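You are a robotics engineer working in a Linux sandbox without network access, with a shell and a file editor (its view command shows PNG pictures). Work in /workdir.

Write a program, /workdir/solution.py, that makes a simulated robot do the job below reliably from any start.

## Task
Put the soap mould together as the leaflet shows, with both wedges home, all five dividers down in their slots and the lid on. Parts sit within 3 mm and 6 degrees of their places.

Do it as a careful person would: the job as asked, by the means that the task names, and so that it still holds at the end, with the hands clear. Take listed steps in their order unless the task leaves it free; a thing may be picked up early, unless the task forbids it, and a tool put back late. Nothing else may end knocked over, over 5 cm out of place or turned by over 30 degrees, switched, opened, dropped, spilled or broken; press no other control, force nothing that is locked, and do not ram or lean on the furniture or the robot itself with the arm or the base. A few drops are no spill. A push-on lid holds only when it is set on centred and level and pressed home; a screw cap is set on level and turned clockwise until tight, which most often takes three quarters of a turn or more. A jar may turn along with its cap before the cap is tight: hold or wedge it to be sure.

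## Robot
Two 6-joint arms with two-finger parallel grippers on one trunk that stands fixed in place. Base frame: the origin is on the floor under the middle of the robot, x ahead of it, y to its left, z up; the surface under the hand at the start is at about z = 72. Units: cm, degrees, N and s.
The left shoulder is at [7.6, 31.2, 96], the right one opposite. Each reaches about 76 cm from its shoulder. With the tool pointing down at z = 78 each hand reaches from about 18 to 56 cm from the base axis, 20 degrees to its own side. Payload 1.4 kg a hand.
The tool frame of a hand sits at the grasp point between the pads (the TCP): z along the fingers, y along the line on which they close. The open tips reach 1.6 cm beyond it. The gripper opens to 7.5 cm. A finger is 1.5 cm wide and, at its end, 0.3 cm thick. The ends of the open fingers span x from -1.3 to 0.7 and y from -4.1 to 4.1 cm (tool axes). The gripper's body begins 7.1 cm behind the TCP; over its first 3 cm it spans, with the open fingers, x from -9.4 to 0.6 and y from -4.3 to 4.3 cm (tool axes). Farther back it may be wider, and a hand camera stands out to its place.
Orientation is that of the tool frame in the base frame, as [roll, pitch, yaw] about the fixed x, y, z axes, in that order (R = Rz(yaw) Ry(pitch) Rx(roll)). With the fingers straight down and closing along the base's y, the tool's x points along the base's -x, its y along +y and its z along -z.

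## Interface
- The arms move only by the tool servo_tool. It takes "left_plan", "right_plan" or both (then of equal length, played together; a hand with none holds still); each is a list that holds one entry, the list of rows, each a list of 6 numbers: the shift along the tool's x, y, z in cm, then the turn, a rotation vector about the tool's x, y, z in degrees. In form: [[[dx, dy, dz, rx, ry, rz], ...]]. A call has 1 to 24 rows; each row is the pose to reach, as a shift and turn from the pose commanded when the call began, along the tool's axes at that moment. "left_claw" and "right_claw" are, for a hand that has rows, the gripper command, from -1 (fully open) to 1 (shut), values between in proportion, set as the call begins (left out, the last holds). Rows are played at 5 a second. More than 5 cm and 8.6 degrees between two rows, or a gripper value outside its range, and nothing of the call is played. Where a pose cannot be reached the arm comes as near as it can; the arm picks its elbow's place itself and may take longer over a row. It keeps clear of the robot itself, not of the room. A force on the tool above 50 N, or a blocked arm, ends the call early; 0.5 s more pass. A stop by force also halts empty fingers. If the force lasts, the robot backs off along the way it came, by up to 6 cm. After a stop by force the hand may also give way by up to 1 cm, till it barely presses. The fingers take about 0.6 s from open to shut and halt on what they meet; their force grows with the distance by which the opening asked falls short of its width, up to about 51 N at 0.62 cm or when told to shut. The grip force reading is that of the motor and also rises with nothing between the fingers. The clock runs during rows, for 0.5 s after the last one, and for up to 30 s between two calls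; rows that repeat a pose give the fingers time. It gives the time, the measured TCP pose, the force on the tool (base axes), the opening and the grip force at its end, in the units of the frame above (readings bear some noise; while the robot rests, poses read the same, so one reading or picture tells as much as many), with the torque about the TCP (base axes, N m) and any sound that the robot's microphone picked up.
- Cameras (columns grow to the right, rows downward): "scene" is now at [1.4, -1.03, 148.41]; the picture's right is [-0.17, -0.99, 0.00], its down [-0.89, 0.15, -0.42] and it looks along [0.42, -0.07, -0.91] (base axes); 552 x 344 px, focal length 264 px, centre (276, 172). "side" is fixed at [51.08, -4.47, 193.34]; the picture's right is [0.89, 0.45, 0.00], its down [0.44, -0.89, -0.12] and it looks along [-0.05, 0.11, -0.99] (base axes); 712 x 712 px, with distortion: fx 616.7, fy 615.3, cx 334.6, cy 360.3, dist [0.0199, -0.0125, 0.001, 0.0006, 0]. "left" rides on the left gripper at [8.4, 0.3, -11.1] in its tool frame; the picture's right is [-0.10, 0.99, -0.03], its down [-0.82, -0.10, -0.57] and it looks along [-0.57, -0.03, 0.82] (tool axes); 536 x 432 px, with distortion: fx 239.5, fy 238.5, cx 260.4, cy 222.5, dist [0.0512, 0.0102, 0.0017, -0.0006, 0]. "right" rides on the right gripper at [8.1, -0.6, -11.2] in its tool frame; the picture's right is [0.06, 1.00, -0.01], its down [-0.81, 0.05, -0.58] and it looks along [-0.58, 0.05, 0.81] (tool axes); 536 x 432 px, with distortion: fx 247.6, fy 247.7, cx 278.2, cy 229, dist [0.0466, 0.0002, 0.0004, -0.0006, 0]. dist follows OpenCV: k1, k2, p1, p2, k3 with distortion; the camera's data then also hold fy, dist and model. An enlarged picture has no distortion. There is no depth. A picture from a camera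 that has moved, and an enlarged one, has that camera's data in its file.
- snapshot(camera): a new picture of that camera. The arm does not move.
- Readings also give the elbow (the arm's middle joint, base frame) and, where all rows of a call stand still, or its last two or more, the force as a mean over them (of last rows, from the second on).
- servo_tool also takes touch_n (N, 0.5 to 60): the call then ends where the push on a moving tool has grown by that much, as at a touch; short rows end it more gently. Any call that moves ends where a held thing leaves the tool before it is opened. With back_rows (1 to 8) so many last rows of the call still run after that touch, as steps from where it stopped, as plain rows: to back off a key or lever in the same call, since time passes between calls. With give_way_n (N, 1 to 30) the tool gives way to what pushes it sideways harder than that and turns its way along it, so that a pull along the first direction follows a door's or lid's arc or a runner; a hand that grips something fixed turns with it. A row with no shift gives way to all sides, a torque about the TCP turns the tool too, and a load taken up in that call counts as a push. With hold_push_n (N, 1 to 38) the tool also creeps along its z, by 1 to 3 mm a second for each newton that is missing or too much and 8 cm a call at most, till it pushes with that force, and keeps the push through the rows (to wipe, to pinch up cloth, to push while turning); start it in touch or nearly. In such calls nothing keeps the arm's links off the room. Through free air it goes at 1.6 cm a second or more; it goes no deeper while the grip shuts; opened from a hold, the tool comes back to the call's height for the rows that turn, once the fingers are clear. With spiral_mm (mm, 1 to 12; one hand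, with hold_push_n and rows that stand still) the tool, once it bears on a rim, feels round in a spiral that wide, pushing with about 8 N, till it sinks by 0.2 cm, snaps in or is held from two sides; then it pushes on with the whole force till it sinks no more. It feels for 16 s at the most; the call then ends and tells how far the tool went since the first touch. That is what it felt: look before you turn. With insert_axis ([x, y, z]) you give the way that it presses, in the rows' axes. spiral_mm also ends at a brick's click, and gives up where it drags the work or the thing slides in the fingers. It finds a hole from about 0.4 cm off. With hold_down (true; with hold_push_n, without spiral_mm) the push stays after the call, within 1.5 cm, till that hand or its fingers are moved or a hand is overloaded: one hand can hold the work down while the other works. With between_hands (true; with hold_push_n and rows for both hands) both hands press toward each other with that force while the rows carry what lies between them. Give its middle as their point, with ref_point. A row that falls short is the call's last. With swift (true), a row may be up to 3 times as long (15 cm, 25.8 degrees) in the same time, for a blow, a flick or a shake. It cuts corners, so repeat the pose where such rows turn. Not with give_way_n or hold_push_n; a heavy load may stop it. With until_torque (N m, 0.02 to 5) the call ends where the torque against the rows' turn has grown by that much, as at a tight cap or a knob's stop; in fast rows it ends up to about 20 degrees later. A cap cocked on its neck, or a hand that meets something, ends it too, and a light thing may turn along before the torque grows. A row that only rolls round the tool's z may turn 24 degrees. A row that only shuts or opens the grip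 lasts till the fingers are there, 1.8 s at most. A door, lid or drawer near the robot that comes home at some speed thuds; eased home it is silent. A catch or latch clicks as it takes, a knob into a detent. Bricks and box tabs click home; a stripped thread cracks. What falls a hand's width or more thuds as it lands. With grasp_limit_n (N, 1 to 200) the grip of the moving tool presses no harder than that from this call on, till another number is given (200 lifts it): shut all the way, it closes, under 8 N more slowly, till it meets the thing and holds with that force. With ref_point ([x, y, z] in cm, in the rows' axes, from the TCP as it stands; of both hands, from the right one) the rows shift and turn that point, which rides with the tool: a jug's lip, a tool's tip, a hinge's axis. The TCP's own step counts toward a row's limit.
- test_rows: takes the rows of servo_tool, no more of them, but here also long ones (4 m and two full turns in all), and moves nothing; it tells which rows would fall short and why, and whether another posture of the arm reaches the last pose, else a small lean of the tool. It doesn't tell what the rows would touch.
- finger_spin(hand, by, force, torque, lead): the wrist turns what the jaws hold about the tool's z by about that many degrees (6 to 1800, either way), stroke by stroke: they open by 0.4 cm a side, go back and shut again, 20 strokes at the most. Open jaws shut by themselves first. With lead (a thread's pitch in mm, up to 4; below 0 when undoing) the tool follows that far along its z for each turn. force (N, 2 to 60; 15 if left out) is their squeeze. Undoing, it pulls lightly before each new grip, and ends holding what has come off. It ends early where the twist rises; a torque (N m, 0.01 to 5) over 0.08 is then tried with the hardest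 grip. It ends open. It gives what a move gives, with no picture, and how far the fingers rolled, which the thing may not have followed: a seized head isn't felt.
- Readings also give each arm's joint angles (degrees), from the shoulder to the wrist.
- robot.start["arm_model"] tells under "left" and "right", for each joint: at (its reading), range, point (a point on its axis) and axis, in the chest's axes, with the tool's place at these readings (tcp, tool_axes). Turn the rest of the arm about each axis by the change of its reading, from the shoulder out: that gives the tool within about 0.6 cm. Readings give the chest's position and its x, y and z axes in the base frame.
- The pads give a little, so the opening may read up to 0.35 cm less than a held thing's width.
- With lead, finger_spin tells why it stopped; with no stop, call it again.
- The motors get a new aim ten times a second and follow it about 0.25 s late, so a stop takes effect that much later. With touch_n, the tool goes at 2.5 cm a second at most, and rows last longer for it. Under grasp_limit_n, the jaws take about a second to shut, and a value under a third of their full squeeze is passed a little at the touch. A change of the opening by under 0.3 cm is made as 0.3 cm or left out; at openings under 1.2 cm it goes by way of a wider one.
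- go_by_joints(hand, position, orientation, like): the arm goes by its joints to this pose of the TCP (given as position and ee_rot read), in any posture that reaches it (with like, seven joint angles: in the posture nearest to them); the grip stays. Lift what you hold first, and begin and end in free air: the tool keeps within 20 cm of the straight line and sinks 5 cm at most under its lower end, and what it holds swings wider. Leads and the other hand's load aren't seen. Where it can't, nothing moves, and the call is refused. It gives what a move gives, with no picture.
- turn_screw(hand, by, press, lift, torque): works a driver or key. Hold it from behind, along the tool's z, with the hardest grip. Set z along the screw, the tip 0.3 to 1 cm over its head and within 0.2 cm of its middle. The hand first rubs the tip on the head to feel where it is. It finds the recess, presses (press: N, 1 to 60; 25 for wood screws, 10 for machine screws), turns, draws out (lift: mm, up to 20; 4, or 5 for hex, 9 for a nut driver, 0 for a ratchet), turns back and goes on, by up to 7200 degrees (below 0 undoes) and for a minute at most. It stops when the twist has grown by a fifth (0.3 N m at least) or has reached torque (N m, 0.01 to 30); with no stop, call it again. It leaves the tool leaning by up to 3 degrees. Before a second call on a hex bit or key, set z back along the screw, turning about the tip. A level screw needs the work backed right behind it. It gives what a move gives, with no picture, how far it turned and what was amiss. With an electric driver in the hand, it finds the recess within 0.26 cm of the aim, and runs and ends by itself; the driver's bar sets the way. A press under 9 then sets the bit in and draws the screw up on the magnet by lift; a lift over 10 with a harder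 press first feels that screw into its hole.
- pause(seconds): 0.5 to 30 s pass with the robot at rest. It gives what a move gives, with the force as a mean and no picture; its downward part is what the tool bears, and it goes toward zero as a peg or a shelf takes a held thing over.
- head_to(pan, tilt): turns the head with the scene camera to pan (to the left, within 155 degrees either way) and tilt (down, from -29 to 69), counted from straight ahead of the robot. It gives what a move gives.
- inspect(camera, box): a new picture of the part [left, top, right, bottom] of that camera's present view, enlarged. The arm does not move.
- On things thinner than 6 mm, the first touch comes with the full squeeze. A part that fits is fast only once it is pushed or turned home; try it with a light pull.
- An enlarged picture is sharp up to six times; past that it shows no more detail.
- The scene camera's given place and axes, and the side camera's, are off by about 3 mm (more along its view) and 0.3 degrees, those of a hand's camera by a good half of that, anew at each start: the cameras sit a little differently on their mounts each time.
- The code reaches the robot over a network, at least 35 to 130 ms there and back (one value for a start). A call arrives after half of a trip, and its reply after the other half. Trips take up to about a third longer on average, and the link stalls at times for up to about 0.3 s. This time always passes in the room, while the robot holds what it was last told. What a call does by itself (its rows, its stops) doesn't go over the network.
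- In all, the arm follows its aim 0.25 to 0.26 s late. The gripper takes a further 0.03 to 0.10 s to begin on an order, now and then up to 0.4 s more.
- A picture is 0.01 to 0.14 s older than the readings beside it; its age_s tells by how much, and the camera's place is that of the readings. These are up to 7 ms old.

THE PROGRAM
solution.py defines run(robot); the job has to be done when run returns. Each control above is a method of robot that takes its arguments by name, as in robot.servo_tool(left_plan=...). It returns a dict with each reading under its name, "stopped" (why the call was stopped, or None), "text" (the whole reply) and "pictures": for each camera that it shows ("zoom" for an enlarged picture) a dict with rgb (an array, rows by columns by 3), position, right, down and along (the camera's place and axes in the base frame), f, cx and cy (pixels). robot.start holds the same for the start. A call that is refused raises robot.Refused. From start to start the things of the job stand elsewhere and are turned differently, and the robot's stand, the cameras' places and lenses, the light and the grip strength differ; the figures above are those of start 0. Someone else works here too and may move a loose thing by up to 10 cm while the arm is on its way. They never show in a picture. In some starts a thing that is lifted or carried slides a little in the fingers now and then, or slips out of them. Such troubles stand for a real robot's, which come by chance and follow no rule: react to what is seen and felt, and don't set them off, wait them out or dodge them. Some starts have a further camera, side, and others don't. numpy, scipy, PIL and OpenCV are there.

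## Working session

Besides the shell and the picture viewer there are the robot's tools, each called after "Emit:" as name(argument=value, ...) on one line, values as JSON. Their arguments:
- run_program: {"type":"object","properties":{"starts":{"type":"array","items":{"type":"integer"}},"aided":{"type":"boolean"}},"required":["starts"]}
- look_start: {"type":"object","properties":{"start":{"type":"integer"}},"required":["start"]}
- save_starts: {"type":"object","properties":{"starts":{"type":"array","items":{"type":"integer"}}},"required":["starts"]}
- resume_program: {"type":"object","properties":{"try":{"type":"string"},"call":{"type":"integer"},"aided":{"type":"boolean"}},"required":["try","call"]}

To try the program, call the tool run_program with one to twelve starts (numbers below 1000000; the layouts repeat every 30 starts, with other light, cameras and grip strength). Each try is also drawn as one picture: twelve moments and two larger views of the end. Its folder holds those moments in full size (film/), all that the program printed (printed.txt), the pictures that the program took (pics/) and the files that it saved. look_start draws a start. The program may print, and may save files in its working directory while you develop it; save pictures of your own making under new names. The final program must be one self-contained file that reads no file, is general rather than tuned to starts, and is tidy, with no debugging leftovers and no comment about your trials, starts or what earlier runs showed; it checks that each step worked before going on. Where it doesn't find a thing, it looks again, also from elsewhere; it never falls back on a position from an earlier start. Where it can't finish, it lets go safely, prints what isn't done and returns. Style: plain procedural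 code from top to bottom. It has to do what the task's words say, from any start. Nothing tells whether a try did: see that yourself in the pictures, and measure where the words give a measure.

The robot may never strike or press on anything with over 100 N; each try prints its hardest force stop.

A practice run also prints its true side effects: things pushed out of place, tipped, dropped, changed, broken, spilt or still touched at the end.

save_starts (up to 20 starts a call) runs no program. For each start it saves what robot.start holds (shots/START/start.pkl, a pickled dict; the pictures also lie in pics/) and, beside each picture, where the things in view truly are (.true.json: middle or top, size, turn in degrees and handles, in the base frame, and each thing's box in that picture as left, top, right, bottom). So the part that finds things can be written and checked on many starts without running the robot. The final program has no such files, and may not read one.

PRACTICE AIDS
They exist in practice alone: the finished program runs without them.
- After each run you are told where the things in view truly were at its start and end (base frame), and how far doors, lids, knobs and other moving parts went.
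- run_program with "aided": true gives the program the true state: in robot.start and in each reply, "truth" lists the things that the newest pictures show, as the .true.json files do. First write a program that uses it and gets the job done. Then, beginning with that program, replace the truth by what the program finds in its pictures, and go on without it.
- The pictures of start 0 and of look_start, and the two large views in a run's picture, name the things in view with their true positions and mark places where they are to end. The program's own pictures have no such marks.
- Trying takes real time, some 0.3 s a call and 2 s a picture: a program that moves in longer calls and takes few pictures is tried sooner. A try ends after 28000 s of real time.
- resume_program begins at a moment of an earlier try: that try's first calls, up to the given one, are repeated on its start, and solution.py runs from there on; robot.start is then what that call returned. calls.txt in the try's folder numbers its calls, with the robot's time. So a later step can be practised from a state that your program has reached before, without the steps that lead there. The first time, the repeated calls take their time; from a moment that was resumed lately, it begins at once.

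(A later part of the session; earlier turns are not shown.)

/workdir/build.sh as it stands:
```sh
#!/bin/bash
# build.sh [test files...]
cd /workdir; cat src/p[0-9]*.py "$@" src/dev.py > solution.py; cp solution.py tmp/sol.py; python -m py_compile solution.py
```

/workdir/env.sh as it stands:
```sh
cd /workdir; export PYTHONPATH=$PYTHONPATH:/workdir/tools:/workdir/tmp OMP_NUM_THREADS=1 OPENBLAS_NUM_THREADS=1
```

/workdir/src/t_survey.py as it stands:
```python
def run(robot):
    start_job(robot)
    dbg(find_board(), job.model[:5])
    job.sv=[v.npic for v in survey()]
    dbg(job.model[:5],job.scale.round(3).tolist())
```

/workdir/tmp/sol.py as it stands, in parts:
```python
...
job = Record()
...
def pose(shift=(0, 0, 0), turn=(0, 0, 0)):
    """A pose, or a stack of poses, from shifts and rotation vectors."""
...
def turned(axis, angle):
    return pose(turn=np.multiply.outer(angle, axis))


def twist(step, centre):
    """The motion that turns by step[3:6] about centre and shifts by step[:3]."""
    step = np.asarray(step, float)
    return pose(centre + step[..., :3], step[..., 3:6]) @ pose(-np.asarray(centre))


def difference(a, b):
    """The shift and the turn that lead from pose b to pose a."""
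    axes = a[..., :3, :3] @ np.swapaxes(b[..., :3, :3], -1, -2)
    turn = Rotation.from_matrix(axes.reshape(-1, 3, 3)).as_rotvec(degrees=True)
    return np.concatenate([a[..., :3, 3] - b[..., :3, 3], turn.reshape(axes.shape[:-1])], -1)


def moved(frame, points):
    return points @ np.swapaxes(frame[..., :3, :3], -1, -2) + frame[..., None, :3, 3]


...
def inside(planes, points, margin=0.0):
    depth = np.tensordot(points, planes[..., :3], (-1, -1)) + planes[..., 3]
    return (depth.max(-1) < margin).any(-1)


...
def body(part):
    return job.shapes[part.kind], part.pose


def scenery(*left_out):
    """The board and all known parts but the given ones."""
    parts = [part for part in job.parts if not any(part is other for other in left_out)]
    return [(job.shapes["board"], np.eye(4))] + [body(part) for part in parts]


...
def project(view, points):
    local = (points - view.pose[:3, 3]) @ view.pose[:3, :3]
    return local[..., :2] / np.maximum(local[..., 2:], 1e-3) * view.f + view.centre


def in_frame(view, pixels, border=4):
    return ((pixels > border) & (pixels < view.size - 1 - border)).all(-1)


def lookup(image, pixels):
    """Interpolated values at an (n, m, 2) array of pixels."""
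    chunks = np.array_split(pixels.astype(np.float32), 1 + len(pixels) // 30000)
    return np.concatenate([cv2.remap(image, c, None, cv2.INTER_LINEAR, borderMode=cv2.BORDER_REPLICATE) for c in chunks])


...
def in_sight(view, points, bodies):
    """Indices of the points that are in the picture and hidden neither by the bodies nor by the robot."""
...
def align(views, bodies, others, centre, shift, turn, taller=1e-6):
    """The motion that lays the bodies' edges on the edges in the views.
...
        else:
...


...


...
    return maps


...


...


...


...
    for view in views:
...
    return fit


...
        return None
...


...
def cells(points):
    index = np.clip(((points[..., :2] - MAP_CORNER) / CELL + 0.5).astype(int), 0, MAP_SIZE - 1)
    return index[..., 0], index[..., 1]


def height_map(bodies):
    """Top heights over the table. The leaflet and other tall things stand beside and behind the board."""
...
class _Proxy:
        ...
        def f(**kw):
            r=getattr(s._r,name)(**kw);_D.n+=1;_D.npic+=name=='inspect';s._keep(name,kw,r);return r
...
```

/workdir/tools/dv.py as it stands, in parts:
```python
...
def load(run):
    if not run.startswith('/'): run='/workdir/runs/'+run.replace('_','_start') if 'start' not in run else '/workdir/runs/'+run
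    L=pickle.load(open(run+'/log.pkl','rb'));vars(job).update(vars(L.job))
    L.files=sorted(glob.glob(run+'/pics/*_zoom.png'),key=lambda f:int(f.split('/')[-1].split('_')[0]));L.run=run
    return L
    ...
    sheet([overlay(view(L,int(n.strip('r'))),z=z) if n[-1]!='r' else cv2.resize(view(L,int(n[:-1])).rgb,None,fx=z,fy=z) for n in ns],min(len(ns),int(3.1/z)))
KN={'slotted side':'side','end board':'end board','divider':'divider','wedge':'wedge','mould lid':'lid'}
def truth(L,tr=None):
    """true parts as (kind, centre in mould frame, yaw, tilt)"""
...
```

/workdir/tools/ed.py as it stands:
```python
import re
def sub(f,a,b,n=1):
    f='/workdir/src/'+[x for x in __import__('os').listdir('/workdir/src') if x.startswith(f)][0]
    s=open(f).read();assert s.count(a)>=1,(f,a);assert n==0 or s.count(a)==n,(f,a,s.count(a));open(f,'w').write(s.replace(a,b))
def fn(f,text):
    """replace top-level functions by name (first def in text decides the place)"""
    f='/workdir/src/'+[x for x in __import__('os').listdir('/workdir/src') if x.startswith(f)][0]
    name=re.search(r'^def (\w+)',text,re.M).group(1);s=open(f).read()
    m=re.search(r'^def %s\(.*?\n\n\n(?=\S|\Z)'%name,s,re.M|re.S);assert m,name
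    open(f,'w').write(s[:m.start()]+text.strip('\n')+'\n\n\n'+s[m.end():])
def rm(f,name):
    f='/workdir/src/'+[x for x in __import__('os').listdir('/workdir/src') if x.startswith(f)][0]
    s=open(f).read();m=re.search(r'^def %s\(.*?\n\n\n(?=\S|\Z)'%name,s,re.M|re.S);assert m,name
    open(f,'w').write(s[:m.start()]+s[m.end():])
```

View /workdir/tmp/a.png

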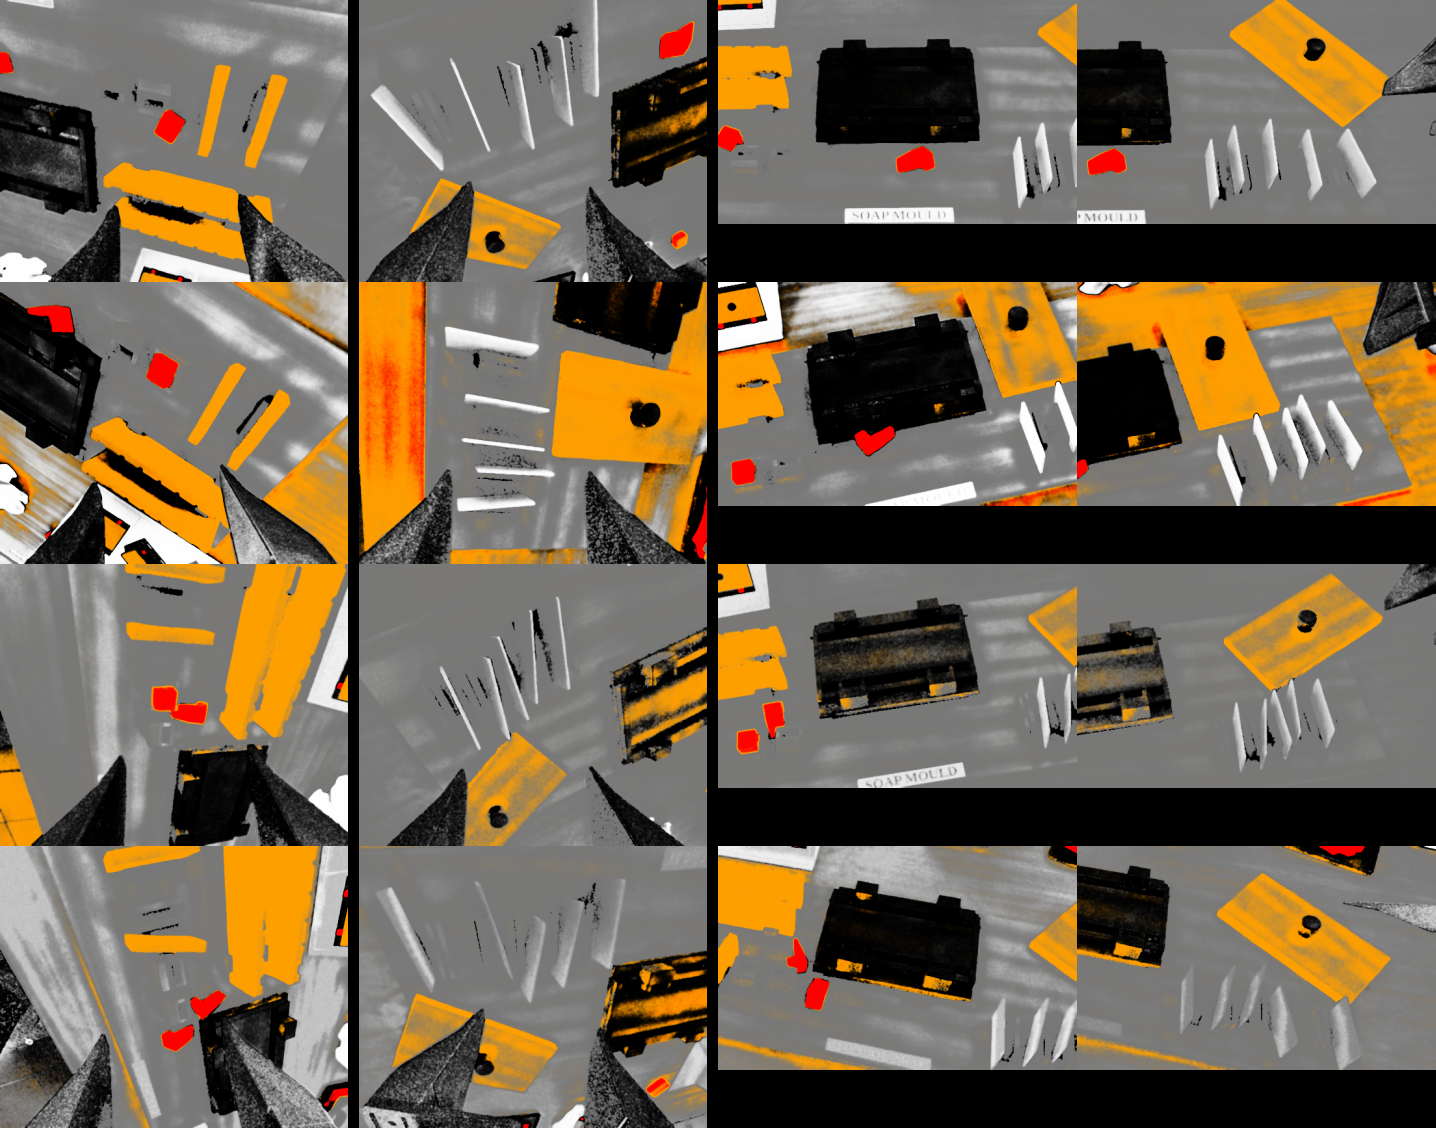

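```bash
. /workdir/env.sh; cat > src/p6_parts.py <<'E'
# ---------------------------------------------------------------- finding parts

COUNTS = {"side": 2, "lid": 1, "end board": 2, "wedge": 2, "divider": 5}
# Log odds of pale wood, dark, brown wood, white and red, from log R/G, log G/B and log G against the board's.
COLOUR_SLOPES = np.array([(0, 0, 0), (50, -68, -3), (83, -4, 9), (0, -49, 0.5), (115, -35, 10)])
COLOUR_LEVELS = np.array([0, -7.5, -5, -4, -14.5])
COLOURS = {"side": 2, "lid": 2, "end board": 2, "divider": 3, "wedge": 4}


def tint(view, kind):
    """For each pixel, how likely it has the colour of this kind of part."""
    if not view.tints:
        skin = job.shapes["board"].skin
        skin = skin[np.abs(skin[:, 2]) < 0.01]
        skin = skin[in_sight(view, skin, scenery())]
        if len(skin) > 15:
            board = np.median(lookup(view.image, project(view, skin)[:, None]), axis=(0, 1))
        else:
            board = np.percentile(view.image[::8, ::8], 90, axis=(0, 1))
        slopes = COLOUR_SLOPES @ [(1, -1, 0), (0, 1, -1), (0, 1, 0)]
        odds = np.tensordot(slopes.astype(np.float32), view.image, (1, 2))
        odds += (COLOUR_LEVELS - slopes @ board)[:, None, None]
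        odds = np.exp(odds - odds.max(0))
        view.tints = dict(enumerate(odds / odds.sum(0)))
    return view.tints[COLOURS[kind]]


def rests(kind):
    """The poses in which a part can lie on a level top, with its origin above the top's."""
    corners = np.vstack(job.shapes[kind].pieces)
    turns = {"lid": [(0, 0, 0)],
             "side": [(0, 0, 0), (90, 0, 0), (-90, 0, 0)],
             "wedge": [(0, 0, 0), (0, 90, 0), (0, -90, 0), (-90, 0, 0), (57, 0, 0), (180, 0, 0)]}
    frames = pose(turn=turns.get(kind, [(0, 0, 0), (90, 0, 0)]))
    frames[:, 2, 3] = -moved(frames, corners)[..., 2].min(1)
    return frames


def silhouettes(view, bodies):
    mask = np.zeros(view.size[::-1], np.uint8)
    for shape, frame in bodies:
        for corners in shape.pieces:
            corners = moved(frame, corners)
            if ((corners - view.pose[:3, 3]) @ view.pose[:3, 2]).min() > 3:
                cv2.fillConvexPoly(mask, cv2.convexHull(np.rint(project(view, corners)).astype(np.int32)), 1)
    return cv2.dilate(mask, np.ones((3, 3))) > 0


def clues(view, kind, known):
    """The colour that known parts don't explain, and the direction of edges as a doubled angle."""
    colour = np.where(silhouettes(view, known), 0, tint(view, kind) - 0.25)
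    dx, dy = cv2.Sobel(view.image, -1, 1, 0), cv2.Sobel(view.image, -1, 0, 1)
    xx, yy, xy = (np.einsum("ijk,ijk->ij", a, b) for a, b in ((dx, dx), (dy, dy), (dx, dy)))
    energy = cv2.dilate(xx + yy, np.ones((3, 3))) + 0.25
    maps = np.dstack([colour, (yy - xx) / energy, -2 * xy / energy])
    maps[silhouettes(view, [(shape, view.pose @ frame) for shape, frame in view.robot])] = 0
    return maps


def rough_match(view, maps, shape, frames):
    """For each pose, how well the part's faces meet its colour and its edges meet edges."""
    lens = np.array([(view.f, 0, view.centre[0], 0), (0, view.f, view.centre[1], 0), (0, 0, 1, 0)]) @ inv(view.pose)
    matrix = (lens @ frames).astype(np.float32).transpose(1, 0, 2)
    sharp = np.flatnonzero((shape.flanks[:, 0] * shape.flanks[:, 1]).sum(1) < 0.85)[:70]
    points = np.vstack([shape.rim[sharp], shape.skin[:30]]).astype(np.float32)
    x, y, depth = matrix[..., :3] @ points.T + matrix[..., 3:]
    x, y = x / np.maximum(depth, 1), y / np.maximum(depth, 1)
    values = cv2.remap(maps, x, y, cv2.INTER_LINEAR)
    dx, dy, dz = matrix[..., :3] @ shape.runs[sharp].T.astype(np.float32)
    dx, dy = dx - x[:, :70] * dz, dy - y[:, :70] * dz
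    edge = (values[:, :70, 1] * (dx * dx - dy * dy) + values[:, :70, 2] * 2 * dx * dy) / (dx * dx + dy * dy + 1)
    eye = np.einsum("nij,ni->nj", frames[:, :3, :3], view.pose[:3, 3] - frames[:, :3, 3])
    a, b = (eye @ flank.T > (flank * shape.rim[sharp]).sum(1) for flank in shape.flanks[sharp].transpose(1, 0, 2))
    return 0.6 * values[:, 70:, 0].mean(1) + (edge * (a | b)).mean(1)


def rough_search(kind, views, known, near):
    """A few distinct poses that fit the views, found by improving random poses where the part's colour is."""
    shape, rng = job.shapes[kind], job.rng
    maps = [clues(view, kind, known) for view in views]
    spots = rng.uniform((-48, -28, -1), (48, 22, 9), (200000, 3))
    spots = spots[norm((spots - near[:3])[:, :2], axis=1) < near[3]]
    votes, seen = np.zeros(len(spots)), []
    for view, clue in zip(views, maps):
        pixels = project(view, spots)
        seen.append(in_frame(view, pixels))
        votes += seen[-1] * lookup(clue[..., 0], pixels[:, None])[:, 0]
    weight = (np.maximum(votes, 0) / (np.sum(seen, 0) + 1)) ** 3 + 1e-9
    weight *= np.where((np.abs(spots[:, 0]) < 41) & (np.abs(spots[:, 1] + 4) < 18), 1, 0.1)
    count = 12000
    picks = rng.choice(len(spots), count, p=weight / weight.sum())
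    lying = rests(kind)
    frames = turned(Z, rng.uniform(0, 360, count)) @ lying[rng.integers(-1, len(lying), count).clip(0)]
    frames[:, :2, 3] = spots[picks, :2]
    if kind != "lid":
        frames[::3] = pose(spots[picks[::3]], Rotation.random(count // 3, rng).as_rotvec(degrees=True))
    frames[1::6, 2, 3] = spots[picks[1::6], 2]
    radius = norm(shape.rim, axis=1).mean()
    for blur, step, keep, rounds in ((0.45, 0.5, 160, 5), (0.25, 0.25, 50, 7), (0.1, 0.1, 12, 8)):
        showing = np.array([in_frame(view, project(view, frames[:, :3, 3])).mean() for view in views])
        active = []
        for i in np.flatnonzero(showing >= min(0.15, showing.max())):
            pixels = blur * views[i].f / norm(views[i].target - views[i].pose[:3, 3])
            active.append((views[i], cv2.GaussianBlur(maps[i], (0, 0), pixels) * np.float32([1, *[np.hypot(1, pixels / 1.5)] * 2])))
        score = sum(rough_match(view, clue, shape, frames) for view, clue in active)
        frames = distinct(frames[np.argsort(-score)], shape, keep, 2 * step)
        for _ in range(rounds):
            steps = rng.normal(size=(len(frames), 8 + 400 // keep, 6)) * np.repeat([step, np.degrees(step / radius)], 3)
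            steps[:, ::2] *= [1, 1, 0, 0, 0, 1]
            steps[:, 0] = 0
            trials = twist(steps, frames[:, None, :3, 3]) @ frames[:, None]
            score = sum(rough_match(view, clue, shape, trials.reshape(-1, 4, 4)) for view, clue in active).reshape(len(frames), -1)
            frames = trials[np.arange(len(frames)), score.argmax(1)]
    return distinct(frames[np.argsort(-score.max(1))], shape, 3, 0.5)


def distinct(frames, shape, count, apart):
    """The first so many poses that differ from each other."""
    marks = moved(frames[:20 * count], shape.rim[:8])
    kept, free = [], np.ones(len(marks), bool)
    while free.any() and len(kept) < count:
        kept.append(free.argmax())
        free &= norm(marks - marks[kept[-1]], axis=-1).max(1) > apart
    return frames[kept]


def overlap(part, others, depth=0.12):
    """The share of the part that lies inside other bodies."""
    shape = job.shapes[part.kind]
    points = moved(part.pose, shape.skin[:150] - depth * shape.facing[:150])
    return np.any([inside(other.planes, moved(inv(frame), points)) for other, frame in others], 0).mean()


def refit(part, views, shift, turn):
    """The part as the views show it, starting from its pose, with a quality from about 0 to 1."""
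    others = scenery(part)
    views = [view for view in views if in_frame(view, project(view, moved(part.pose, job.shapes[part.kind].rim[:20]))).any()]
    fit = align(views, [body(part)], others, part.pose[:3, 3], shift, turn)
    fit.kind, fit.pose = part.kind, fit.motion @ part.pose
    skin = moved(fit.pose, job.shapes[part.kind].skin[:120])
    colours = [np.zeros(1)]
    for view in views:
        shown = in_sight(view, skin, others + [body(fit)])
        colours.append(lookup(tint(view, part.kind), project(view, skin)[:, None])[shown, 0])
    fit.colour = np.concatenate(colours).mean()
    fit.quality = fit.share * min(1, 0.3 + fit.colour * 1.4) - overlap(fit, others)
    return fit


def hunt(kind, views, near=(0, 0, 0, 99)):
    """Look for one more part of this kind within near[3] of near[:3]; adds it to job.parts."""
    frames = rough_search(kind, views, scenery()[1:], np.array(near, float))
    fits = [refit(Record(kind=kind, pose=frame), views, 0.15, 2) for frame in frames]
    best = max(fits, key=lambda fit: fit.quality)
    for angle in {"side": [180], "wedge": [90, 180, 270]}.get(kind, []):
        fits.append(refit(Record(kind=kind, pose=best.pose @ turned(Z, angle)), views, 0.15, 2))
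    best = max(fits, key=lambda fit: fit.quality)
    if best.quality < 0.45:
        return None
    job.parts.append(Record(kind=kind, pose=best.pose, quality=best.quality, place=None))
    return job.parts[-1]


E
./build.sh src/t_survey.py; cat > tools/t_hunt.py <<'E'
from dv import *
for r in sys.argv[1:]:
    L=load(r);V=[view(L,n) for n in job.sv];T=truth(L);job.parts=[];t=time.time();o=[]
    for k,n in COUNTS.items():
        for i in range(n):
            p=hunt(k,V)
            if p is None: o.append(k[0]+'NONE');continue
            c=moved(p.pose,np.array([[0,0,1.96*(k=='lid')]]))[0];e=min(norm(c-x[1]) for x in T if x[0]==k)
            o.append('%s%d'%(k[0],100*p.quality)+('(ERR %.1f)'%e if e>.45 else '')+('[%d]'%np.degrees(np.arccos(p.pose[2,2])) if k=='wedge' else ''))
    print(r,*o,[x[3] for x in T if x[0]=='wedge'],'%.0fs'%(time.time()-t),flush=True)
    pickle.dump(job.parts,open(f'tmp/parts_{r}.pkl','wb'))
E
(python tools/t_hunt.py 009_{0,1,2,3,5,6} & python tools/t_hunt.py 009_{7,11,13,15,17,27}; wait)
```

```text
009_0 sNONE sNONE lNONE eNONE eNONE w92[57] w90[0] d56(ERR 50.9) d50(ERR 57.0) dNONE d52(ERR 58.5) d78 [56, 0] 28s
009_7 sNONE sNONE l67 e54(ERR 12.0) eNONE w95[89] w88[0] d87 d50(ERR 43.3) d86 dNONE dNONE [0, 90] 28s
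009_1 sNONE sNONE l46(ERR 0.8) e56(ERR 17.4) e52(ERR 12.5) wNONE w94[89] d68 d48(ERR 15.1) d72 d56(ERR 48.6) d75 [90, 90] 22s
009_11 sNONE sNONE lNONE e45(ERR 12.1) eNONE w88[89] wNONE d55(ERR 48.3) d72 dNONE d74 dNONE [90, 90] 26s
009_2 sNONE sNONE lNONE eNONE e47(ERR 18.7) w89[90] w89[1] d53(ERR 48.6) d85 dNONE dNONE d48(ERR 47.5) [0, 90] 26s
009_13 s48(ERR 5.9) sNONE l63 eNONE eNONE w75[89] w79[1] d54(ERR 47.4) d80 dNONE dNONE dNONE [0, 90] 27s
009_3 sNONE sNONE l64 e53(ERR 12.7) eNONE w46(ERR 3.1)[163] w91[0] d54(ERR 45.7) d79 dNONE dNONE dNONE [0, 0] 27s
009_15 sNONE sNONE lNONE eNONE eNONE w88[90] w88[0] dNONE dNONE d47(ERR 46.9) d71 dNONE [90, 0] 29s
009_5 sNONE sNONE lNONE e45(ERR 11.7) e53(ERR 17.2) w85[58] w85[0] d57(ERR 51.7) d79 d47(ERR 56.3) d75 dNONE [0, 58] 23s
009_17 sNONE sNONE lNONE e45(ERR 12.5) eNONE w85[0] w45[94] d54(ERR 50.0) d49(ERR 55.9) d80 d74 dNONE [0, 90] 27s
009_6 sNONE sNONE lNONE e46(ERR 10.8) eNONE w88[58] w88[90] d46(ERR 44.0) dNONE dNONE d45(ERR 27.4) dNONE [58, 90] 26s
009_27 sNONE sNONE lNONE e46(ERR 17.0) e47(ERR 12.0) w90[89] wNONE dNONE dNONE d48(ERR 23.0) dNONE d47(ERR 43.3) [90, 90] 27s
```

```bash
. /workdir/env.sh; python - <<'E'
from dv import *
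L=load('009_0');V=[view(L,n) for n in job.sv];T=truth(L);job.parts=[]
for kind in('side','divider','lid'):
    k,c,y,t=[x for x in T if x[0]==kind][0]
    P=refit(Record(kind=k,pose=pose(c-(1.96*Z if k=='lid' else 0),(y+{'side':180,'lid':0,'wedge':0}.get(k,90))*Z)),V,.2,1)
    F=np.concatenate([[P.pose],rough_search(kind,V,[],np.array([0,0,0,99.]))]);print(kind,P.quality,P.share,P.colour);print(difference(F,np.eye(4)))
    for blur in(.45,.1):
        S=[]
        for v in V:
            px=blur*v.f/norm(v.target-v.pose[:3,3]);m=cv2.GaussianBlur(clues(v,kind,[]),(0,0),px)
            S.append([rough_match(v,m*np.float32(w),job.shapes[kind],F) for w in([1,0,0],[0,*[np.hypot(1,px/1.5)]*2])])
        S=np.array(S);print(S.sum(0).ravel());print((100*S[:,:,0].T).astype(int))
E
```

```text
side 0.730701462150657 0.7373681288173237 0.846309273862564
[[ -26.46    4.34    2.99    0.68   -0.19    0.12]
 [ -26.67    6.53    1.21 -137.93   12.47  -37.49]
 [ -26.46    5.35    2.32 -142.61   13.72  -42.29]
 [ -26.99    6.65    0.92 -138.66   11.25  -36.57]]
[3.02 3.94 3.83 3.9  0.8  4.42 4.79 4.43]
[[12  0 36 30 21 21 32 28  0  0  0  0 20 35  0 22 39]
 [ 1  0 10 10 -1 -3 11 24  0  0  0  0  4  4  0  5 11]]
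[3.35 4.07 4.   4.02 1.21 2.25 2.24 2.21]
[[14  0 41 35 24 24 34 32  0  0  0  0 22 38  0 22 41]
 [ 3  1 12 15 14  7  6 18  0  0  0  0  7 14  0  6 12]]
divider 0.7751937984496124 0.7751937984496124 0.7892295732091209
[[  16.1   -14.35    2.63   -0.88    0.82  -91.29]
 [ -24.89   13.24    2.23   -0.83  124.33  119.4 ]
 [ -24.24   15.35    0.52 -162.72   29.9   -34.22]
 [ -24.48   12.98    2.57    2.45  114.1   104.62]]
[1.81 3.37 3.55 3.49 3.37 4.25 3.84 4.27]
[[ 0  2  0  0  0  0  5  0 30 25  0  6 25  0 20 36 26]
 [ 0  4  0  0  0  0  7  2 42 38  2 53 47  0 45 41 52]]
[2.27 3.98 4.14 4.08 2.49 2.76 2.43 2.47]
[[ 0  4  0  0  0  0  6  1 34 32  0  9 37  0 30 39 31]
 [ 0  4  0  0  0  0  7  1 35 29  2 29 34  0 33 39 30]]
lid 0.5182119205298014 0.5182119205298014 0.7840832955116281
[[ 34.12   6.99  -0.17   3.08  -1.94 -51.43]
 [-23.23   3.39   1.01 -13.91  38.99 163.7 ]
 [-26.89   4.18   0.04 -17.9   37.88 158.39]
 [-23.68   3.65  -0.55  -2.08  13.78 177.75]]
[1.72 3.05 3.22 2.71 2.92 3.66 3.26 3.83]
[[ 0 34  0  0  0  0  0  0 16 33 13 15  0  0 25 30  1]
 [ 9 51  0  0  0  0  0  0 20 37 39 42  7  0 40 35  7]]
[1.88 3.14 3.35 2.82 1.6  1.82 1.45 1.84]
[[ 0 37  0  0  0  0  0  0 17 36 15 17  1  0 28 31  0]
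 [ 5 28  0  0  0  0  0  0 11 21 19 21  4  0 24 20  3]]
```

```bash
. /workdir/env.sh; python - <<'E'
from ed import *
fn('p6','''
def clues(view, kind, known):
    """The colour that known parts don't explain, and the distance to edges of each of twelve directions."""
    hand = silhouettes(view, [(shape, view.pose @ frame) for shape, frame in view.robot])
    colour = np.where(silhouettes(view, known) | hand, 0.25, tint(view, kind))
    if "edges" not in view.tints:
        dx, dy = cv2.Sobel(view.image, -1, 1, 0), cv2.Sobel(view.image, -1, 0, 1)
        edges = cv2.Canny((500 * dx).astype(np.int16), (500 * dy).astype(np.int16), 90, 180, L2gradient=True) > 0
        angle = np.degrees(np.arctan2(-2 * (dx * dy).sum(2), (dy * dy - dx * dx).sum(2))) / 2
        far = [~edges | (np.abs((angle - middle + 90) % 180 - 90) > 16) for middle in np.arange(7.5, 180, 15)]
        view.tints["edges"] = np.array([cv2.distanceTransform(f.astype(np.uint8), cv2.DIST_L2, 3).clip(0, 250) for f in far], np.uint8)
    return Record(view=view, colour=colour, clear=np.float32(~hand), distance=view.tints["edges"],
                  scale=view.f / norm(view.target - view.pose[:3, 3]))
''')
fn('p6','''
def rough_match(clue, shape, frames, blur):
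    """For each pose, sums and counts of: colour on the faces, a fall of colour across the contour, edges on edges."""
    view, n = clue.view, 72
    lens = np.array([(view.f, 0, view.centre[0], 0), (0, view.f, view.centre[1], 0), (0, 0, 1, 0)]) @ inv(view.pose)
    matrix = (lens @ frames).astype(np.float32).transpose(1, 0, 2)
    x, y, depth = matrix[..., :3] @ np.float32(np.vstack([shape.rim[:n], shape.skin[:24]])).T + matrix[..., 3:]
    x, y = x / np.maximum(depth, 1), y / np.maximum(depth, 1)
    clear, colour, fall_x, fall_y = cv2.remap(clue.maps, x, y, cv2.INTER_NEAREST).transpose(2, 0, 1)
    x, y, flanks = x[:, :n], y[:, :n], shape.flanks[:n].transpose(1, 0, 2)
    dx, dy, dz = matrix[..., :3] @ np.float32(np.cross(*flanks)).T
    angle = np.arctan2(dy - y * dz, dx - x * dz)
    eye = np.einsum("nij,ni->nj", frames[:, :3, :3], view.pose[:3, 3] - frames[:, :3, 3])
    a, b = (np.float32(eye @ flank.T > (flank * shape.rim[:n]).sum(1)) for flank in flanks)
    contour = (a - b) * clear[:, :n]
    edge = np.abs(contour) + a * b * clear[:, :n] * (flanks.prod(0).sum(1) < 0.85)
    distance = clue.distance[(angle * (12 / np.pi) + 12).astype(int) % 12,
                             y.clip(0, view.size[1] - 1).astype(int), x.clip(0, view.size[0] - 1).astype(int)]
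    terms = (colour[:, n:] * clear[:, n:], contour * (fall_y[:, :n] * np.cos(angle) - fall_x[:, :n] * np.sin(angle)),
             edge * np.maximum(1 - distance / np.float32(1.5 + 1.5 * blur * clue.scale), 0), clear[:, n:], np.abs(contour), edge)
    return np.array([term.sum(1) for term in terms])
''')
fn('p6','''
def likely_poses(kind, evidence, near):
    """Random poses, mostly of rest, that lie where all views show the part's colour."""
    low, high = np.maximum((-47, -28, -1), near[:3] - near[3]), np.minimum((47, 22, 11), near[:3] + near[3])
    spots = low + 0.5 * np.moveaxis(np.indices(np.maximum(2 * (high - low), 1).astype(int)), 0, -1)
    votes, seen = 0, 0
    for clue in evidence:
        pixels = np.float32(project(clue.view, spots.reshape(len(spots), -1, 3)))
        votes += cv2.remap(cv2.dilate(clue.colour, np.ones((5, 5))) * clue.clear, pixels, None, cv2.INTER_NEAREST)
        seen += cv2.remap(clue.clear, pixels, None, cv2.INTER_NEAREST)
    volume = (votes / (seen + 0.5)).reshape(spots.shape[:3]) * (height_map([])[cells(spots)] < 0)
    count, rng, lying = 120000, job.rng, rests(kind)
    weight = volume.astype(float).ravel() ** 5 + 1e-9
    middles = spots.reshape(-1, 3)[rng.choice(len(weight), count, p=weight / weight.sum())] + rng.normal(0, 0.3, (count, 3))
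    frames = turned(Z, rng.uniform(0, 360, count)) @ lying[rng.integers(-1, len(lying), count).clip(0)]
    frames[:, :2, 3] = middles[:, :2]
    frames[1::6, 2, 3] = middles[1::6, 2]
    if kind != "lid":
        frames[::3] = pose(middles[::3], Rotation.random(count // 3, rng).as_rotvec(degrees=True))
    probes = moved(frames, job.shapes[kind].skin[:20] * 0.95)
    inner = ndimage.map_coordinates(volume, (2 * (probes - low)).T, order=0).mean(0)
    return frames[np.argsort(-inner - rng.uniform(0, 0.25 * inner.max(), count))[:5000]]


def rough_search(kind, views, known, near):
    """A few distinct poses that fit the views, bred from likely ones."""
    shape, evidence = job.shapes[kind], [clues(view, kind, known) for view in views]
    frames = likely_poses(kind, evidence, near)
    radius = norm(shape.rim, axis=1).mean()
    for blur, keep, rounds in ((0.5, 120, 5), (0.25, 40, 6), (0.1, 10, 7)):
        showing = [in_frame(view, project(view, frames[:, :3, 3])).mean() for view in views]
        active = [clue for clue, share in zip(evidence, showing) if share >= 0.1 * max(showing)]
        for clue in active:
            soft = cv2.GaussianBlur(clue.colour, (0, 0), blur * clue.scale) * np.float32(-2.5 * blur * clue.scale)
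            clue.maps = np.dstack([clue.clear, clue.colour, *np.gradient(soft)[::-1]])
        trials = frames[:, None]
        for done in range(rounds + 1):
            sums = sum(rough_match(clue, shape, trials.reshape(-1, 4, 4), blur) for clue in active)
            score = ([0.5, 1, 1] @ (sums[:3] / (sums[3:] + 15))).reshape(trials.shape[:2])
            frames = trials[np.arange(len(trials)), score.argmax(1)][np.argsort(-score.max(1))]
            if not done:
                frames = distinct(frames, shape, keep, 2 * blur)
            steps = job.rng.normal(size=(len(frames), 8 + 400 // keep, 6)) * np.repeat([blur, np.degrees(blur / radius)], 3)
            steps[:, ::2] *= [1, 1, 0, 0, 0, 1]
            steps[:, 0] = 0
            trials = twist(steps, frames[:, None, :3, 3]) @ frames[:, None]
    return distinct(frames, shape, 3, 0.5)
'''.replace('def likely_poses','def rough_search_TMP',1).replace('def rough_search_TMP','def likely_poses')) if False else None
E
echo
```

```text
(no output)
```

```bash
. /workdir/env.sh; sed -i 's/^def fn(f,text):/def fn(f,text,name=None):/; s/    name=re.search/    name=name or re.search/' tools/ed.py; python - <<'E'
from ed import *
fn('p6','''
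def likely_poses(kind, evidence, near):
    """Random poses, mostly of rest, that lie where all views show the part's colour."""
    low, high = np.maximum((-47, -28, -1), near[:3] - near[3]), np.minimum((47, 22, 11), near[:3] + near[3])
    spots = low + 0.5 * np.moveaxis(np.indices(np.maximum(2 * (high - low), 1).astype(int)), 0, -1)
    votes, seen = 0, 0
    for clue in evidence:
        pixels = np.float32(project(clue.view, spots.reshape(len(spots), -1, 3)))
        votes += cv2.remap(cv2.dilate(clue.colour, np.ones((5, 5))) * clue.clear, pixels, None, cv2.INTER_NEAREST)
        seen += cv2.remap(clue.clear, pixels, None, cv2.INTER_NEAREST)
    volume = (votes / (seen + 0.5)).reshape(spots.shape[:3]) * (height_map([])[cells(spots)] < 0)
    count, rng, lying = 60000, job.rng, rests(kind)
    weight = volume.astype(float).ravel() ** 5 + 1e-9
    middles = spots.reshape(-1, 3)[rng.choice(len(weight), count, p=weight / weight.sum())] + rng.normal(0, 0.3, (count, 3))
    frames = turned(Z, rng.uniform(0, 360, count)) @ lying[rng.integers(-1, len(lying), count).clip(0)]
    frames[:, :2, 3] = middles[:, :2]
    frames[1::6, 2, 3] = middles[1::6, 2]
    if kind != "lid":
        frames[::3] = pose(middles[::3], Rotation.random(count // 3, rng).as_rotvec(degrees=True))
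    probes = moved(frames, job.shapes[kind].skin[:20] * 0.95)
    inner = ndimage.map_coordinates(volume, (2 * (probes - low)).T, order=0).mean(0)
    return frames[np.argsort(-inner - rng.uniform(0, 0.25 * inner.max(), count))[:5000]]


def rough_search(kind, views, known, near):
    """A few distinct poses that fit the views, bred from likely ones."""
    shape, evidence = job.shapes[kind], [clues(view, kind, known) for view in views]
    frames = likely_poses(kind, evidence, near)
    radius = norm(shape.rim, axis=1).mean()
    for blur, keep, rounds in ((0.5, 120, 5), (0.25, 40, 6), (0.1, 10, 7)):
        showing = [in_frame(view, project(view, frames[:, :3, 3])).mean() for view in views]
        active = [clue for clue, share in zip(evidence, showing) if share >= 0.1 * max(showing)]
        for clue in active:
            soft = cv2.GaussianBlur(clue.colour, (0, 0), blur * clue.scale) * np.float32(-2.5 * blur * clue.scale)
            clue.maps = np.dstack([clue.clear, clue.colour, *np.gradient(soft)[::-1]])
        trials = frames[:, None]
        for done in range(rounds + 1):
            sums = sum(rough_match(clue, shape, trials.reshape(-1, 4, 4), blur) for clue in active)
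            score = ([0.5, 1, 1] @ (sums[:3] / (sums[3:] + 15))).reshape(trials.shape[:2])
            frames = trials[np.arange(len(trials)), score.argmax(1)][np.argsort(-score.max(1))]
            if not done:
                frames = distinct(frames, shape, keep, 2 * blur)
            steps = job.rng.normal(size=(len(frames), 8 + 400 // keep, 6)) * np.repeat([blur, np.degrees(blur / radius)], 3)
            steps[:, ::2] *= [1, 1, 0, 0, 0, 1]
            steps[:, 0] = 0
            trials = twist(steps, frames[:, None, :3, 3]) @ frames[:, None]
    return distinct(frames, shape, 3, 0.5)
''','rough_search')
E
./build.sh src/t_survey.py;  python - <<'E'
from dv import *
L=load('009_0');V=[view(L,n) for n in job.sv];T=truth(L);job.parts=[]
k,c,y,t=T[2];P=refit(Record(kind=k,pose=pose(c,(y+90)*Z)),V,.2,1);clue=clues(V[5],k,[]);blur=.25
soft = cv2.GaussianBlur(clue.colour, (0, 0), blur * clue.scale) * np.float32(-2.5 * blur * clue.scale)
clue.maps = np.dstack([clue.clear, clue.colour, *np.gradient(soft)[::-1]])
print(rough_match(clue,job.shapes[k],pose([[0,0,0],[.3,0,0],[3,3,0]])@P.pose,blur).T)
E
(python tools/t_hunt.py 009_{0,1,2,3,5,6} & python tools/t_hunt.py 009_{7,11,13,15,17,27}; wait)
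```

```text
[[14.95 12.92 42.38 24.   19.   45.  ]
 [14.8   6.11 18.33 24.   19.   45.  ]
 [ 0.    0.01 13.05 24.   16.   39.  ]]
009_0 s74 s72 l61 e91 e90 w91[57] w89[0] d50(ERR 50.0) d53(ERR 57.8) d77 d73 d75 [56, 0] 22s
009_7 s80 sNONE l68 e94 e53(ERR 16.0) w94[89] w90[0] d87 d86 d56(ERR 49.8) d82 d59(ERR 58.3) [0, 90] 25s
009_1 s82 s49(ERR 49.9) lNONE e58(ERR 17.4) e45(ERR 0.8) w93[90] w92[89] d69 d70(ERR 0.5) d68 d50(ERR 46.3) d47(ERR 53.9) [90, 90] 19s
009_11 s75 sNONE l75 e86 e46(ERR 15.4) w90[90] w87[89] d72 d52(ERR 51.3) d49(ERR 60.1) d53(ERR 47.8) d51(ERR 58.9) [90, 90] 21s
009_2 s77 sNONE lNONE eNONE eNONE w89[90] w88[0] d85 d71 d50(ERR 47.1) d53(ERR 58.2) d56(ERR 62.0) [0, 90] 22s
009_13 s58 sNONE l64 e54(ERR 17.8) e92 w82[1] w74[89] d80 d65 dNONE d52(ERR 47.4) d58(ERR 55.0) [0, 90] 21s
009_3 s77 sNONE l64 e92 e52(ERR 17.8) w90[0] w83[0] d80 d78 d74 d55(ERR 45.3) d52(ERR 58.0) [0, 0] 22s
009_15 s69 sNONE l71 e82 e51(ERR 17.9) w90[0] w90[90] d70 d46(ERR 46.7) d76 d53(ERR 55.0) d72 [90, 0] 22s
009_5 s77 s70 l59 e93 e93 w86[0] w85[58] d70 d79 d58(ERR 56.2) d47(ERR 50.4) d76 [0, 58] 20s
009_17 s76 sNONE l72 e63(ERR 17.4) e52(ERR 15.6) w85[0] w86[90] d80 d58(ERR 59.7) d74 d62(ERR 53.3) d52(ERR 47.0) [0, 90] 21s
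009_6 s81 sNONE l53 e92 e97 w88[58] w88[90] d79 d55(ERR 47.1) dNONE d59(ERR 53.6) d61 [58, 90] 21s
009_27 s69 s67 l49(ERR 0.5) e92 e96 w89[89] w87[90] d73 d73 dNONE d53(ERR 49.6) dNONE [90, 90] 22s
```

```bash
. /workdir/env.sh; cat > tools/d_hunt.py <<'E'
from dv import *
def sc(kind,V,F,blur):
    S=0
    for v in V:
        clue=clues(v,kind,scenery()[1:]);soft = cv2.GaussianBlur(clue.colour, (0, 0), blur * clue.scale) * np.float32(-2.5 * blur * clue.scale)
        clue.maps = np.dstack([clue.clear, clue.colour, *np.gradient(soft)[::-1]]);S=S+rough_match(clue,job.shapes[kind],F,blur)
    return (S[:3]/(S[3:]+15)).T
for r,kind in zip(sys.argv[1::2],sys.argv[2::2]):
    L=load(r);V=[view(L,n) for n in job.sv];T=[x for x in truth(L) if x[0]==kind];got=pickle.load(open(f'tmp/parts_{r}.pkl','rb'))
    job.parts=[p for p in got if p.kind==kind and min(norm(p.pose[:3,3]-x[1]) for x in T)<.45]
    T=[x for x in T if all(norm(p.pose[:3,3]-x[1])>.45 for p in job.parts)]
    F=np.array([refit(Record(kind=k,pose=pose(c-(1.96*Z if k=='lid' else 0),(y+{'side':180,'lid':0,'wedge':0}.get(k,90))*Z)),V,.2,1).pose for k,c,y,t in T])
    near=np.array([0,0,0,99.]);S=likely_poses(kind,[clues(v,kind,scenery()[1:]) for v in V],near)
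    print(r,kind,'seeds near truth',[int(((norm(S[:,:3,3]-f[:3,3],axis=1)<1.5)&(abs(S[:,:3,1]@f[:3,1])>.98)).sum()) for f in F],np.median(S[:,:3,3],0))
    F=np.concatenate([F,rough_search(kind,V,scenery()[1:],near)[:2]])
    print(np.c_[F[:,:3,3],F[:,:3,1],sc(kind,V,F,.5),sc(kind,V,F,.1)])
E
python tools/d_hunt.py 009_11 divider 009_11 side 009_2 lid 009_2 'end board' 009_1 lid 009_27 divider
```

```text
009_11 divider seeds near truth [0, 1, 0, 0] [-29.62  10.19   6.3 ]
[[ 22.39 -12.98   2.63   0.99   0.1   -0.01   0.53   0.34   0.88   0.53   0.27   0.78]
 [ 24.76 -12.68   2.63   1.    -0.     0.     0.52   0.25   0.85   0.52   0.2    0.75]
 [ 27.41 -10.88   2.64   1.    -0.02   0.     0.52   0.32   0.83   0.52   0.24   0.73]
 [ 30.84 -12.33   2.67   1.    -0.08  -0.01   0.51   0.37   0.83   0.51   0.25   0.73]
 [-24.57  14.56   1.74   0.09   0.99   0.13   0.84   0.57   0.76   0.84   0.35   0.65]
 [-26.71  12.7    1.93  -0.02  -0.77  -0.64   0.82   0.24   0.83   0.82   0.26   0.74]]
009_11 side seeds near truth [33] [26.43  6.41  2.6 ]
[[-25.8    4.26   3.07  -0.     1.     0.02   0.72   0.26   0.63   0.72   0.18   0.5 ]
 [-26.55   3.79   4.22   0.01  -0.81  -0.59   0.88   0.3    0.74   0.88   0.08   0.6 ]
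 [-26.4    5.05   2.45   0.    -0.84  -0.55   0.87   0.32   0.72   0.87   0.09   0.56]]
009_2 lid seeds near truth [0] [-30.65   4.16  -0.58]
[[ 20.32   5.37  -0.02  -1.    -0.05  -0.     0.38   0.25   0.93   0.38   0.15   0.86]
 [-28.46   3.97   0.11  -0.07  -0.99  -0.11   0.79   0.47   0.64   0.79   0.23   0.49]
 [-28.33   3.92   0.34  -0.06  -0.99  -0.12   0.77   0.49   0.64   0.77   0.23   0.48]]
009_2 end board seeds near truth [0, 0] [-27.9    2.69   2.65]
[[-33.81 -11.95   2.7    1.     0.     0.     0.55   0.38   0.85   0.55   0.31   0.76]
 [-28.35 -11.94   2.68   1.     0.     0.     0.58   0.41   0.87   0.58   0.28   0.78]
 [-20.83  -1.47   3.69  -0.01   1.    -0.01   0.89   0.51   0.81   0.89   0.31   0.67]
 [-20.86  -1.43   3.    -0.     0.99  -0.11   0.88   0.57   0.77   0.88   0.33   0.6 ]]
009_1 lid seeds near truth [42] [21.48 10.46 -0.57]
[[24.35 13.09 -0.45  0.31  0.95 -0.04  0.81  0.51  0.82  0.81  0.34  0.64]
 [24.39 13.23 -0.5  -0.32 -0.95  0.05  0.74  0.62  0.87  0.74  0.46  0.75]]
009_27 divider seeds near truth [0, 0, 0] [-0.74 13.68  2.58]
[[ 19.54 -11.87   2.72   1.    -0.02  -0.01   0.77   0.57   0.87   0.77   0.35   0.75]
 [ 26.36 -11.49   2.87   1.    -0.03  -0.03   0.71   0.59   0.83   0.71   0.48   0.71]
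 [ 32.61 -12.65   2.81   1.     0.    -0.01   0.74   0.6    0.86   0.74   0.43   0.77]
 [-20.89  10.22   3.53   0.12   0.17   0.98   0.89   0.45   0.69   0.89   0.27   0.58]
 [-20.76  12.71   0.96  -0.14  -0.98  -0.14   0.81   0.43   0.76   0.81   0.24   0.62]]
```

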